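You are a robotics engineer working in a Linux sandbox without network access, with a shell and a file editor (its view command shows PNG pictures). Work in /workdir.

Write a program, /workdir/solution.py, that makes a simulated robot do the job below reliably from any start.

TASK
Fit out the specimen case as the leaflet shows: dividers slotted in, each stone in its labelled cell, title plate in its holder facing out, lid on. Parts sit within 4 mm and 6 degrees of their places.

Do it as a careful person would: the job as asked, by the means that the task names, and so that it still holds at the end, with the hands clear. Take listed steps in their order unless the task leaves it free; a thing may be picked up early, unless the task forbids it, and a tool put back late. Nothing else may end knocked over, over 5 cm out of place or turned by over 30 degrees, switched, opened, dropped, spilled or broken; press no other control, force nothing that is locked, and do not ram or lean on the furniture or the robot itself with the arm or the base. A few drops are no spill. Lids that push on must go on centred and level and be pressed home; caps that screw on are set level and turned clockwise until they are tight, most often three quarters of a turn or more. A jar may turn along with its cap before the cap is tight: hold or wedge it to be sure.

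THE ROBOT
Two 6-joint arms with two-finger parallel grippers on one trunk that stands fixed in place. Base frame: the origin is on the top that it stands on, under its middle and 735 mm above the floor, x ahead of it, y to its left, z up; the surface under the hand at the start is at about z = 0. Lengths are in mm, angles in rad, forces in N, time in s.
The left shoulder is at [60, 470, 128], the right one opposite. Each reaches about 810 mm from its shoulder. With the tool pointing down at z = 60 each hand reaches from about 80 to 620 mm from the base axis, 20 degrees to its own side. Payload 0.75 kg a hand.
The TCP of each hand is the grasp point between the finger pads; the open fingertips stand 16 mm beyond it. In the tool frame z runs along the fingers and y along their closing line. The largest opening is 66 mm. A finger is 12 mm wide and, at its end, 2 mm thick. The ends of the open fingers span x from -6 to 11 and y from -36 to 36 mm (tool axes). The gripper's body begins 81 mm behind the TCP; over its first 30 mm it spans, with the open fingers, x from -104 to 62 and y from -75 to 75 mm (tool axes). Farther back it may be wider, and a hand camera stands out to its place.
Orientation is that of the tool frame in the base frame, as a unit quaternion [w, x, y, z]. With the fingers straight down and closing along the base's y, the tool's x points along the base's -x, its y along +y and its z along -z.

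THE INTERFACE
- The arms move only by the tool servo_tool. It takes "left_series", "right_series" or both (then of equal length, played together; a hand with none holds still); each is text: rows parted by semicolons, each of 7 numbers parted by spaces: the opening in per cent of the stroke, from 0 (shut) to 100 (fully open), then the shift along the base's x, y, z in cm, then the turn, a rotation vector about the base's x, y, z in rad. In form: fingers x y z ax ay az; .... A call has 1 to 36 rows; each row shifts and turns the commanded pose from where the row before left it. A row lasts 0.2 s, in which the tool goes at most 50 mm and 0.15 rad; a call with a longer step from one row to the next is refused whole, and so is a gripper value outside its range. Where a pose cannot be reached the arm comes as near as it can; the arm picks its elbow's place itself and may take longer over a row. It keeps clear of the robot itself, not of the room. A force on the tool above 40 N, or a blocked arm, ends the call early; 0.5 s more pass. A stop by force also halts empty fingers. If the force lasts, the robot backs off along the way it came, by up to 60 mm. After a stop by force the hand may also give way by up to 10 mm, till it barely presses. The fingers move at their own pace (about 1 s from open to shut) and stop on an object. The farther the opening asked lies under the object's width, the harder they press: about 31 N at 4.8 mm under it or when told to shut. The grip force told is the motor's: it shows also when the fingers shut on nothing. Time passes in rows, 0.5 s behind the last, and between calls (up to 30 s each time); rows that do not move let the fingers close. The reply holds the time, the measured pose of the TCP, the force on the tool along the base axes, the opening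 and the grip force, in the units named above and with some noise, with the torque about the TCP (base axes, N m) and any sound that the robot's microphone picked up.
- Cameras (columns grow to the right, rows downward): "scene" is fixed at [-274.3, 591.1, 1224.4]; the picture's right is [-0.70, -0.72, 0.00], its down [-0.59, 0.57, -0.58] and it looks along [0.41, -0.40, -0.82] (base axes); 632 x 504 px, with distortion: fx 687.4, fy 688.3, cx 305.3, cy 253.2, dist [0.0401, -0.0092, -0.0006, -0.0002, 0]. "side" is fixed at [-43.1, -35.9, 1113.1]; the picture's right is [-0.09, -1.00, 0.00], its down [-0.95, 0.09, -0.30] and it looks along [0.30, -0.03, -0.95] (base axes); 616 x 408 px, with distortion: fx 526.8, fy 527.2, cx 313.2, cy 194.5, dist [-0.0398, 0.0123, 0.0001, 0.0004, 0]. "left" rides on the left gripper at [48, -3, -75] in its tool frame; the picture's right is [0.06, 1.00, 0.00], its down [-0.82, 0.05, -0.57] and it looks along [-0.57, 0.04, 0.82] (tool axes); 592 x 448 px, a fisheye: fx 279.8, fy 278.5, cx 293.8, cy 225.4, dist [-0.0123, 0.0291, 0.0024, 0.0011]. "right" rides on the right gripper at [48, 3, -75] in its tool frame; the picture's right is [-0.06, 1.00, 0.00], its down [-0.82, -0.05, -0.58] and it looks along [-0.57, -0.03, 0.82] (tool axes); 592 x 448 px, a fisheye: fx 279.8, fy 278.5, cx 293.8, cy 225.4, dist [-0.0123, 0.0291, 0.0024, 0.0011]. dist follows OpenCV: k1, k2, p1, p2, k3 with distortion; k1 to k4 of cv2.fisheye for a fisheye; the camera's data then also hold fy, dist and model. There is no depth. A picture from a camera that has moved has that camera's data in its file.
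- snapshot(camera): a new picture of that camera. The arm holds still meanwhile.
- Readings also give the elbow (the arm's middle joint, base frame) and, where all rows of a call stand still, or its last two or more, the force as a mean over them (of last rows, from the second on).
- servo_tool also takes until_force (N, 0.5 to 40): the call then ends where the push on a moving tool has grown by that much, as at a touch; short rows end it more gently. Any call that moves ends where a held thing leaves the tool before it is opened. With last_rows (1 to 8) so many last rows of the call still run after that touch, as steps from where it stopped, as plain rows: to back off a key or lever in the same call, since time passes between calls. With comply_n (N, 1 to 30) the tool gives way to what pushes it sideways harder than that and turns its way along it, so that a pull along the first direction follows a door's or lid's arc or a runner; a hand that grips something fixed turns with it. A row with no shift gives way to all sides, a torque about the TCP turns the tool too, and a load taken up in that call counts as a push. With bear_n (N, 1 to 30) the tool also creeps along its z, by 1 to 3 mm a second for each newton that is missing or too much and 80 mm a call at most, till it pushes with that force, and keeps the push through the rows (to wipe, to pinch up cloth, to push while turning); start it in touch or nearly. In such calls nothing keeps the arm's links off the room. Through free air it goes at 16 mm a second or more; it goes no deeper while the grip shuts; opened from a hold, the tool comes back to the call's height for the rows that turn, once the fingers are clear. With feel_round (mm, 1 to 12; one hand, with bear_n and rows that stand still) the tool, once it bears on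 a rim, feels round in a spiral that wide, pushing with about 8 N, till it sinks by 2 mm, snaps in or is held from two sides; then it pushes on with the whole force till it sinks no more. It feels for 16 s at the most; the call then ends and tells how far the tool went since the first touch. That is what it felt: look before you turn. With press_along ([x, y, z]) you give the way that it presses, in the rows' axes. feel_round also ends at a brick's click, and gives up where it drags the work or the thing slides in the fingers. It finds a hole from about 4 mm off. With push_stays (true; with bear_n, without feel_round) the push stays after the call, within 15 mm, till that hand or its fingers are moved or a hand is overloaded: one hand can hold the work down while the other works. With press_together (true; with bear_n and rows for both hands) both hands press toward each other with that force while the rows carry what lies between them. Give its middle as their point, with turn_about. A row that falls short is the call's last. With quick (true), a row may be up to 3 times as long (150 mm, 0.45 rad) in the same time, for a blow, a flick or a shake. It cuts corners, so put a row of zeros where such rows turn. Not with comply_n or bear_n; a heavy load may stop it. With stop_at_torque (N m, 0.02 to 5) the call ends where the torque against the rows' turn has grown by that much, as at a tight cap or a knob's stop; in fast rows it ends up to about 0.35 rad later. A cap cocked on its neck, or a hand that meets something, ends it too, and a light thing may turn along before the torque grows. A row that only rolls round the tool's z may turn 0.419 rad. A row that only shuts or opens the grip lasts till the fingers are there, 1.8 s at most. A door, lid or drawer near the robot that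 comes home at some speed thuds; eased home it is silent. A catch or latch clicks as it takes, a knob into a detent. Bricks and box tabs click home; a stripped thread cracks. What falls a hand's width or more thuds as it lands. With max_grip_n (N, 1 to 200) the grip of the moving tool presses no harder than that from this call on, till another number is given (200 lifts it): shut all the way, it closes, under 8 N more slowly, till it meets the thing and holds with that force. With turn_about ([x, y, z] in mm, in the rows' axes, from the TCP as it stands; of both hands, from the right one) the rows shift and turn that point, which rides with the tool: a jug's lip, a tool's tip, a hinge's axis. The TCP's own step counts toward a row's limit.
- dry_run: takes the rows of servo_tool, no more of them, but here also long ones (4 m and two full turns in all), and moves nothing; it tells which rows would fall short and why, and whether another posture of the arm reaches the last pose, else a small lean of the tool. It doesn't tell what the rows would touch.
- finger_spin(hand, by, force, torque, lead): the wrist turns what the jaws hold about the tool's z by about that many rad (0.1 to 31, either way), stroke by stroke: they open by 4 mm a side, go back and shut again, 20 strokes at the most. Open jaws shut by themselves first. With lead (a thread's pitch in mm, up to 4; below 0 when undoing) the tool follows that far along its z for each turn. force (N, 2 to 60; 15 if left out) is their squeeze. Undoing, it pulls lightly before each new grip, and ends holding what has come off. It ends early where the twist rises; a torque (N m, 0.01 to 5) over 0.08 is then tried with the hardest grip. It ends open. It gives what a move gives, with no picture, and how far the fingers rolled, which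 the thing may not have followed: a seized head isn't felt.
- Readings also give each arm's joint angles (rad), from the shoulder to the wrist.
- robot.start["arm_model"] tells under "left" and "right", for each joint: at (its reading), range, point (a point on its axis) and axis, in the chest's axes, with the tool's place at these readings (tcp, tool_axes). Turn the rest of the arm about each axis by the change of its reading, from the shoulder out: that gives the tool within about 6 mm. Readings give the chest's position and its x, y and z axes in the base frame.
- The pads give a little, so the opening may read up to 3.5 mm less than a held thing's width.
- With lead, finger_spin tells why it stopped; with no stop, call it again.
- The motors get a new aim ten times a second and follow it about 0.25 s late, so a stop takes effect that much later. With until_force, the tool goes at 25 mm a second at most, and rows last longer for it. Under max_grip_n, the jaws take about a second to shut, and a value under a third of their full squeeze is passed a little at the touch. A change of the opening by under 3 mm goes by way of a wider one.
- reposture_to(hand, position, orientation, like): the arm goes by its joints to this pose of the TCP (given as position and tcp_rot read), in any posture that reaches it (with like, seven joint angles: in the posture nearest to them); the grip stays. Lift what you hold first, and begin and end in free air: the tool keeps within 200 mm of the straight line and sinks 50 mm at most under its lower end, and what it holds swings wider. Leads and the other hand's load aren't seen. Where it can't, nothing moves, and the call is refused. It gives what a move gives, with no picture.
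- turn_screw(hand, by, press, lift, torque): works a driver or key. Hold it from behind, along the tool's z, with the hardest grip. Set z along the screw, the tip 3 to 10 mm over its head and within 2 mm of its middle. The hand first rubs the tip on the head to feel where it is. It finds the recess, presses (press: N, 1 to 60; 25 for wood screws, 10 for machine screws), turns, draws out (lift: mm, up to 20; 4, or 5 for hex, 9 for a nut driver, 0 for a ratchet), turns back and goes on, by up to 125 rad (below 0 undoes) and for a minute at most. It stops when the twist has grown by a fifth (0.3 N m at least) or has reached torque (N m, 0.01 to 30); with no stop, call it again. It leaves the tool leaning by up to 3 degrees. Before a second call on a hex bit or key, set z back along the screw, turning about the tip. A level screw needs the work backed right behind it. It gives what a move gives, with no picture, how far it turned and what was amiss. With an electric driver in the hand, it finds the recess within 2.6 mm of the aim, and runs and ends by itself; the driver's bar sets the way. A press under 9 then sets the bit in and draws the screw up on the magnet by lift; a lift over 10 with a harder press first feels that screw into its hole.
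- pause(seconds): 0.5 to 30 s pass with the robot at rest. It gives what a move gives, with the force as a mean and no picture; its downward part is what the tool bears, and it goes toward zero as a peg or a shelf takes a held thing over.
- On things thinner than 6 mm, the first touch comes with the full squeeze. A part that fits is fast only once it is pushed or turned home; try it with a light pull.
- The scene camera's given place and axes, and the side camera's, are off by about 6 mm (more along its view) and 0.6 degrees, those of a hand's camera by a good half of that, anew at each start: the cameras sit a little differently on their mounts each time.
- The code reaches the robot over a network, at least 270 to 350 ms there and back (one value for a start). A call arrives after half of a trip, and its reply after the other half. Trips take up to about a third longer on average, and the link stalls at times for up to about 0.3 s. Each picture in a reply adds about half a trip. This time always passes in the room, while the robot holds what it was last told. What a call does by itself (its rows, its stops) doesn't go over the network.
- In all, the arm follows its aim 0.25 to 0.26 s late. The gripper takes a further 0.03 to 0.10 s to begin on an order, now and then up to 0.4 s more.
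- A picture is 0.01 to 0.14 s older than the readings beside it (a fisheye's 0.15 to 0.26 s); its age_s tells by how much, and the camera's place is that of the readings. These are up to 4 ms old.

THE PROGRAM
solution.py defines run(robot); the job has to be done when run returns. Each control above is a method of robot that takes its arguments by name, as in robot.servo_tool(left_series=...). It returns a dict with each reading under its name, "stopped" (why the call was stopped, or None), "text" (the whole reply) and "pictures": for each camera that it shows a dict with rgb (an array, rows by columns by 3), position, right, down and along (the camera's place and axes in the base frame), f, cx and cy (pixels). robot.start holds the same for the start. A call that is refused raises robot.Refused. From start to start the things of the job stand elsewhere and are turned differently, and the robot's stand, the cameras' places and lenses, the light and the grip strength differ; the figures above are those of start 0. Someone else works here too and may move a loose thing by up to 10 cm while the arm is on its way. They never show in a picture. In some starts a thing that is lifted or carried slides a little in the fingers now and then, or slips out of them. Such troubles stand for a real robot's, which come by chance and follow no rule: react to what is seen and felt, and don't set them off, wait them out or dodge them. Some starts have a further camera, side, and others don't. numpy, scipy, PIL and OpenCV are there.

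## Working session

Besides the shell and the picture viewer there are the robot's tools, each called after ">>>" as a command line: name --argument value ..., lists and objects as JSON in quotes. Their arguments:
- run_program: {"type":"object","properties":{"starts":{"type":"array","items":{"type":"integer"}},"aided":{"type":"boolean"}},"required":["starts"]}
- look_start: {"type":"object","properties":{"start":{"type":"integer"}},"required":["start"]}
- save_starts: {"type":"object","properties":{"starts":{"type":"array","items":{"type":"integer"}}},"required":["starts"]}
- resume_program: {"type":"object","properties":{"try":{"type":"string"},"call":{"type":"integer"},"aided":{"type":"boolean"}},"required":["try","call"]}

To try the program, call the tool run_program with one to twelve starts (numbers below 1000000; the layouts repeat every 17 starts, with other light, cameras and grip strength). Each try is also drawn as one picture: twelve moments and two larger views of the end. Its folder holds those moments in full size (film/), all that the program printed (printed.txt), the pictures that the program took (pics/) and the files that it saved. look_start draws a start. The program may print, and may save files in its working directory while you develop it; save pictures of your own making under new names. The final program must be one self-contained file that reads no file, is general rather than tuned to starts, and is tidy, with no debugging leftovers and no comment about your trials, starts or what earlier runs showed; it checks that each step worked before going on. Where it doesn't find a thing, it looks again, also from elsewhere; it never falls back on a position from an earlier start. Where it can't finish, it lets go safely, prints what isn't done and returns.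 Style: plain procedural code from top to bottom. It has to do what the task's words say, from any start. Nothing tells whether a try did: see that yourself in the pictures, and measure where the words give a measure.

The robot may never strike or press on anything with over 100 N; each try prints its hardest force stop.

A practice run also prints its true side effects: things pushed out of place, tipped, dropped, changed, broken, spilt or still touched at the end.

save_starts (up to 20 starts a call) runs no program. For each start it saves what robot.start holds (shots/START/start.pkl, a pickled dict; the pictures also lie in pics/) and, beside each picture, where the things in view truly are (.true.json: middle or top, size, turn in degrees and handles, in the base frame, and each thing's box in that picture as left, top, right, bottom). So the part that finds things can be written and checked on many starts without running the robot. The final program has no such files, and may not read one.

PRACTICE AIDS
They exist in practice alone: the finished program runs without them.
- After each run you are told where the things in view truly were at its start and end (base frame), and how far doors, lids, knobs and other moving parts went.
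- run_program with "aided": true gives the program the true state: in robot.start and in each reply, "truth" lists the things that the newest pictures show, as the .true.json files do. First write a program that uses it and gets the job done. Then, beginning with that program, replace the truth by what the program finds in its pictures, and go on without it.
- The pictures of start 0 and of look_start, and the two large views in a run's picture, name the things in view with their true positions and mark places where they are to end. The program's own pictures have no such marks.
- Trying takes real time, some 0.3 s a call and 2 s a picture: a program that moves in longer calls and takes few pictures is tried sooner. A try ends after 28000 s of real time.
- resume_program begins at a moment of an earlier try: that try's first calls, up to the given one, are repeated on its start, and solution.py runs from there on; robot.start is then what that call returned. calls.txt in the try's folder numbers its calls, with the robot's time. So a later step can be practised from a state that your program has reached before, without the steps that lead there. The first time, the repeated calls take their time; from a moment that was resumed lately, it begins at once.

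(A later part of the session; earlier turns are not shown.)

View /workdir/v/a.png

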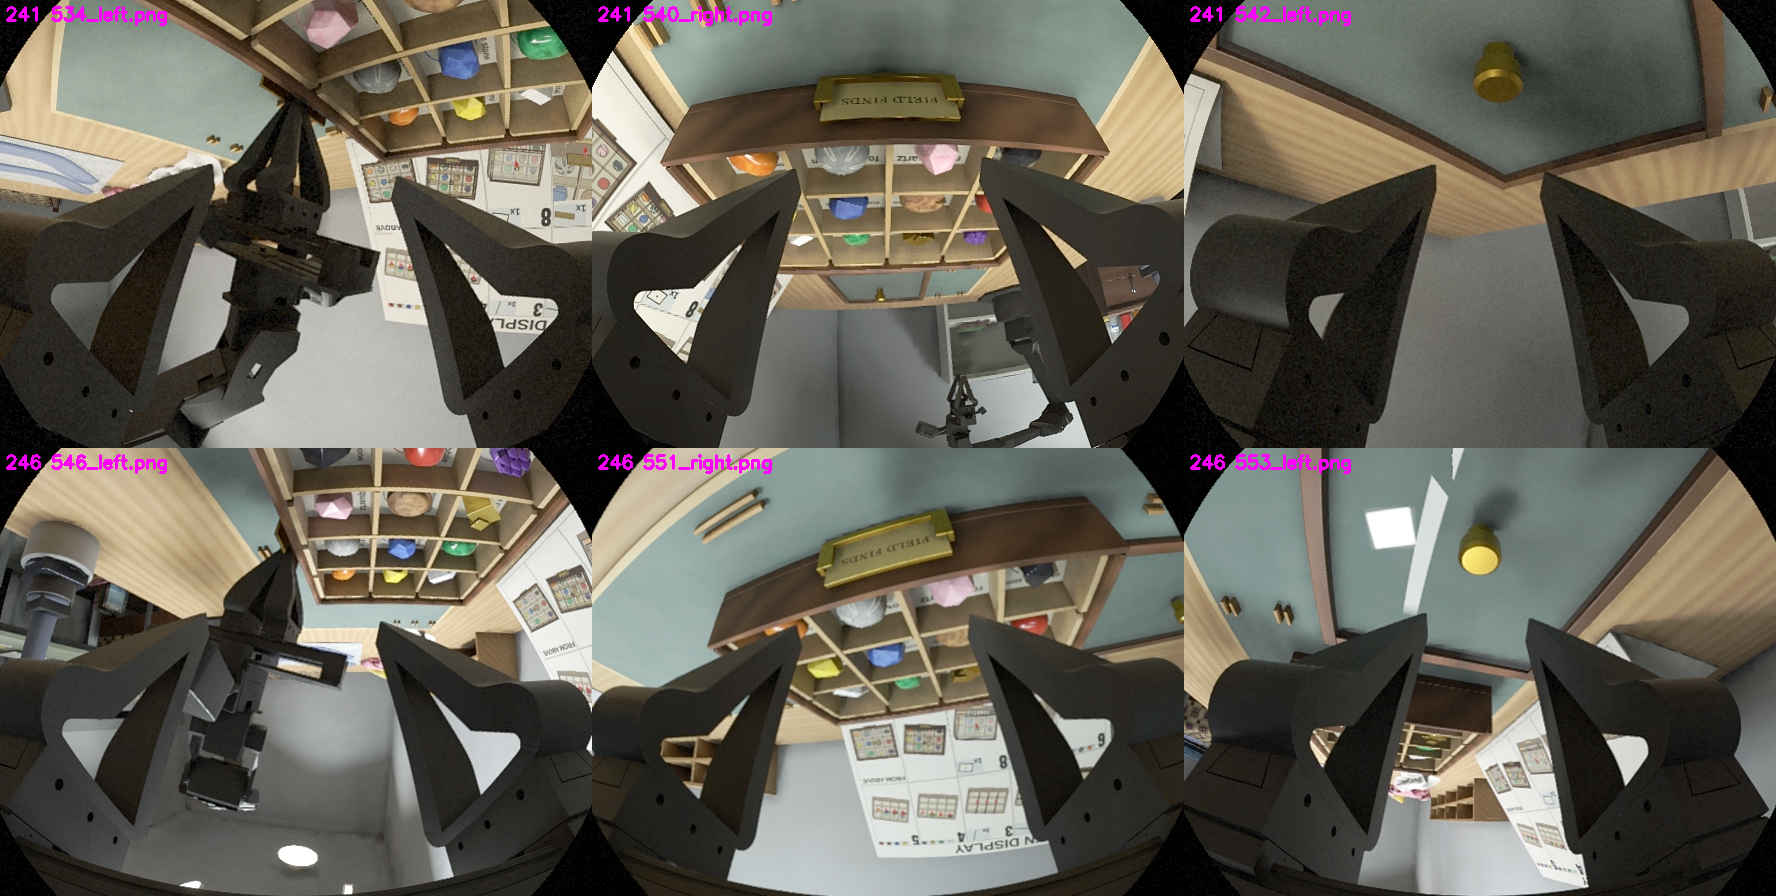

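>>> run_program --starts '[250,251]'

```text
start 250: the program ran to its end; ended at 1467 s after 551 calls; force stops 0; side effects: none; picture: runs/032_start250/film.png
truly, at the start (base frame, mm): specimen case middle [397.0, 50.0, 35.0], turned -90.0 degrees; short divider middle [520.0, -250.0, 22.0], turned -90.0 degrees; short divider middle [480.0, -250.0, 22.0], turned -90.0 degrees; short divider middle [440.0, -250.0, 22.0], turned -90.0 degrees; long divider middle [250.0, 345.0, 22.0], turned -90.0 degrees; long divider middle [305.0, 345.0, 22.0], turned -90.0 degrees; amethyst cluster middle [181.0, -443.0, 14.0], turned -93.0 degrees; pyrite cube middle [140.0, -372.0, 13.0], turned -6.0 degrees; malachite pebble middle [582.0, -319.0, 11.0], turned -85.0 degrees; quartz crystal middle [167.0, 100.0, 10.0], turned 50.0 degrees; jasper pebble middle [204.0, -361.0, 16.0], turned 21.0 degrees; fossil ammonite middle [171.0, -201.0, 8.0], turned -56.0 degrees; sodalite stone middle [378.0, -210.0, 22.0], turned -168.0 degrees; sulphur lump middle [263.0, -353.0, 22.0], turned 58.0 degrees; obsidian stone middle [359.0, -408.0, 11.0], turned -85.0 degrees; rose quartz middle [95.0, -175.0, 13.0], turned -122.0 degrees
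truly, at the end (base frame, mm): specimen case middle [397.0, 50.0, 35.0], turned -90.0 degrees; short divider middle [400.0, -12.0, 32.0], turned 0.0 degrees; short divider middle [400.0, 112.0, 32.0], turned 0.0 degrees; short divider middle [400.0, 50.0, 32.0], turned 180.0 degrees; long divider middle [431.0, 50.0, 32.0], turned 90.0 degrees; long divider middle [369.0, 50.0, 32.0], turned -90.0 degrees; amethyst cluster middle [465.0, 144.0, 33.0], turned -132.0 degrees; pyrite cube middle [462.0, 80.0, 32.0], turned -90.0 degrees; malachite pebble middle [463.0, 19.0, 30.0], turned -134.0 degrees; quartz crystal middle [467.0, -41.0, 29.0], turned 67.0 degrees; jasper pebble middle [400.0, 143.0, 31.0], turned 83.0 degrees; fossil ammonite middle [400.0, 81.0, 27.0], turned 9.0 degrees; sodalite stone middle [401.0, 19.0, 32.0], turned -154.0 degrees; sulphur lump middle [402.0, -44.0, 32.0], turned 154.0 degrees; obsidian stone middle [337.0, 142.0, 30.0], turned 2.0 degrees; rose quartz middle [337.0, 80.0, 32.0], turned -21.0 degrees
quartz crystal: it is left in its cell, 5.1 mm from the middle
The case is fitted out and closed.

start 251: the program ran to its end; ended at 1594 s after 612 calls; force stops 0; side effects: none; picture: runs/032_start251/film.png
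truly, at the start (base frame, mm): specimen case middle [397.0, 50.0, 35.0], turned -90.0 degrees; short divider middle [520.0, -250.0, 22.0], turned -90.0 degrees; short divider middle [480.0, -250.0, 22.0], turned -90.0 degrees; short divider middle [440.0, -250.0, 22.0], turned -90.0 degrees; long divider middle [250.0, 345.0, 22.0], turned -90.0 degrees; long divider middle [305.0, 345.0, 22.0], turned -90.0 degrees; amethyst cluster middle [382.0, -363.0, 23.0], turned -159.0 degrees; pyrite cube middle [324.0, -123.0, 22.0], turned -128.0 degrees; malachite pebble middle [261.0, -172.0, 20.0], turned 5.0 degrees; quartz crystal middle [181.0, 183.0, 10.0], turned 84.0 degrees; jasper pebble middle [173.0, -359.0, 12.0], turned 116.0 degrees; fossil ammonite middle [281.0, -340.0, 17.0], turned 44.0 degrees; sodalite stone middle [181.0, -250.0, 13.0], turned 82.0 degrees; sulphur lump middle [324.0, -203.0, 22.0], turned 56.0 degrees; obsidian stone middle [566.0, -262.0, 11.0], turned 64.0 degrees; rose quartz middle [421.0, -468.0, 13.0], turned 69.0 degrees
truly, at the end (base frame, mm): specimen case middle [397.0, 50.0, 35.0], turned -90.0 degrees; short divider middle [400.0, -12.0, 32.0], turned 0.0 degrees; short divider middle [400.0, 112.0, 32.0], turned 0.0 degrees; short divider middle [400.0, 50.0, 32.0], turned -180.0 degrees; long divider middle [431.0, 50.0, 32.0], turned 90.0 degrees; long divider middle [369.0, 50.0, 32.0], turned -90.0 degrees; amethyst cluster middle [463.0, 144.0, 33.0], turned 37.0 degrees; pyrite cube middle [462.0, 80.0, 32.0], turned 179.0 degrees; malachite pebble middle [461.0, 19.0, 30.0], turned 39.0 degrees; quartz crystal middle [463.0, -44.0, 29.0], turned -66.0 degrees; jasper pebble middle [401.0, 142.0, 31.0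], turned -93.0 degrees; fossil ammonite middle [402.0, 80.0, 27.0], turned 155.0 degrees; sodalite stone middle [398.0, 19.0, 32.0], turned 81.0 degrees; sulphur lump middle [400.0, -43.0, 32.0], turned 96.0 degrees; obsidian stone middle [338.0, 142.0, 30.0], turned 95.0 degrees; rose quartz middle [339.0, 82.0, 32.0], turned -170.0 degrees
second short divider: the second short divider does not go into its slots
third short divider: the third short divider does not go into its slots
pyrite: the pyrite has slipped out of the fingers
The case is fitted out and closed.
```

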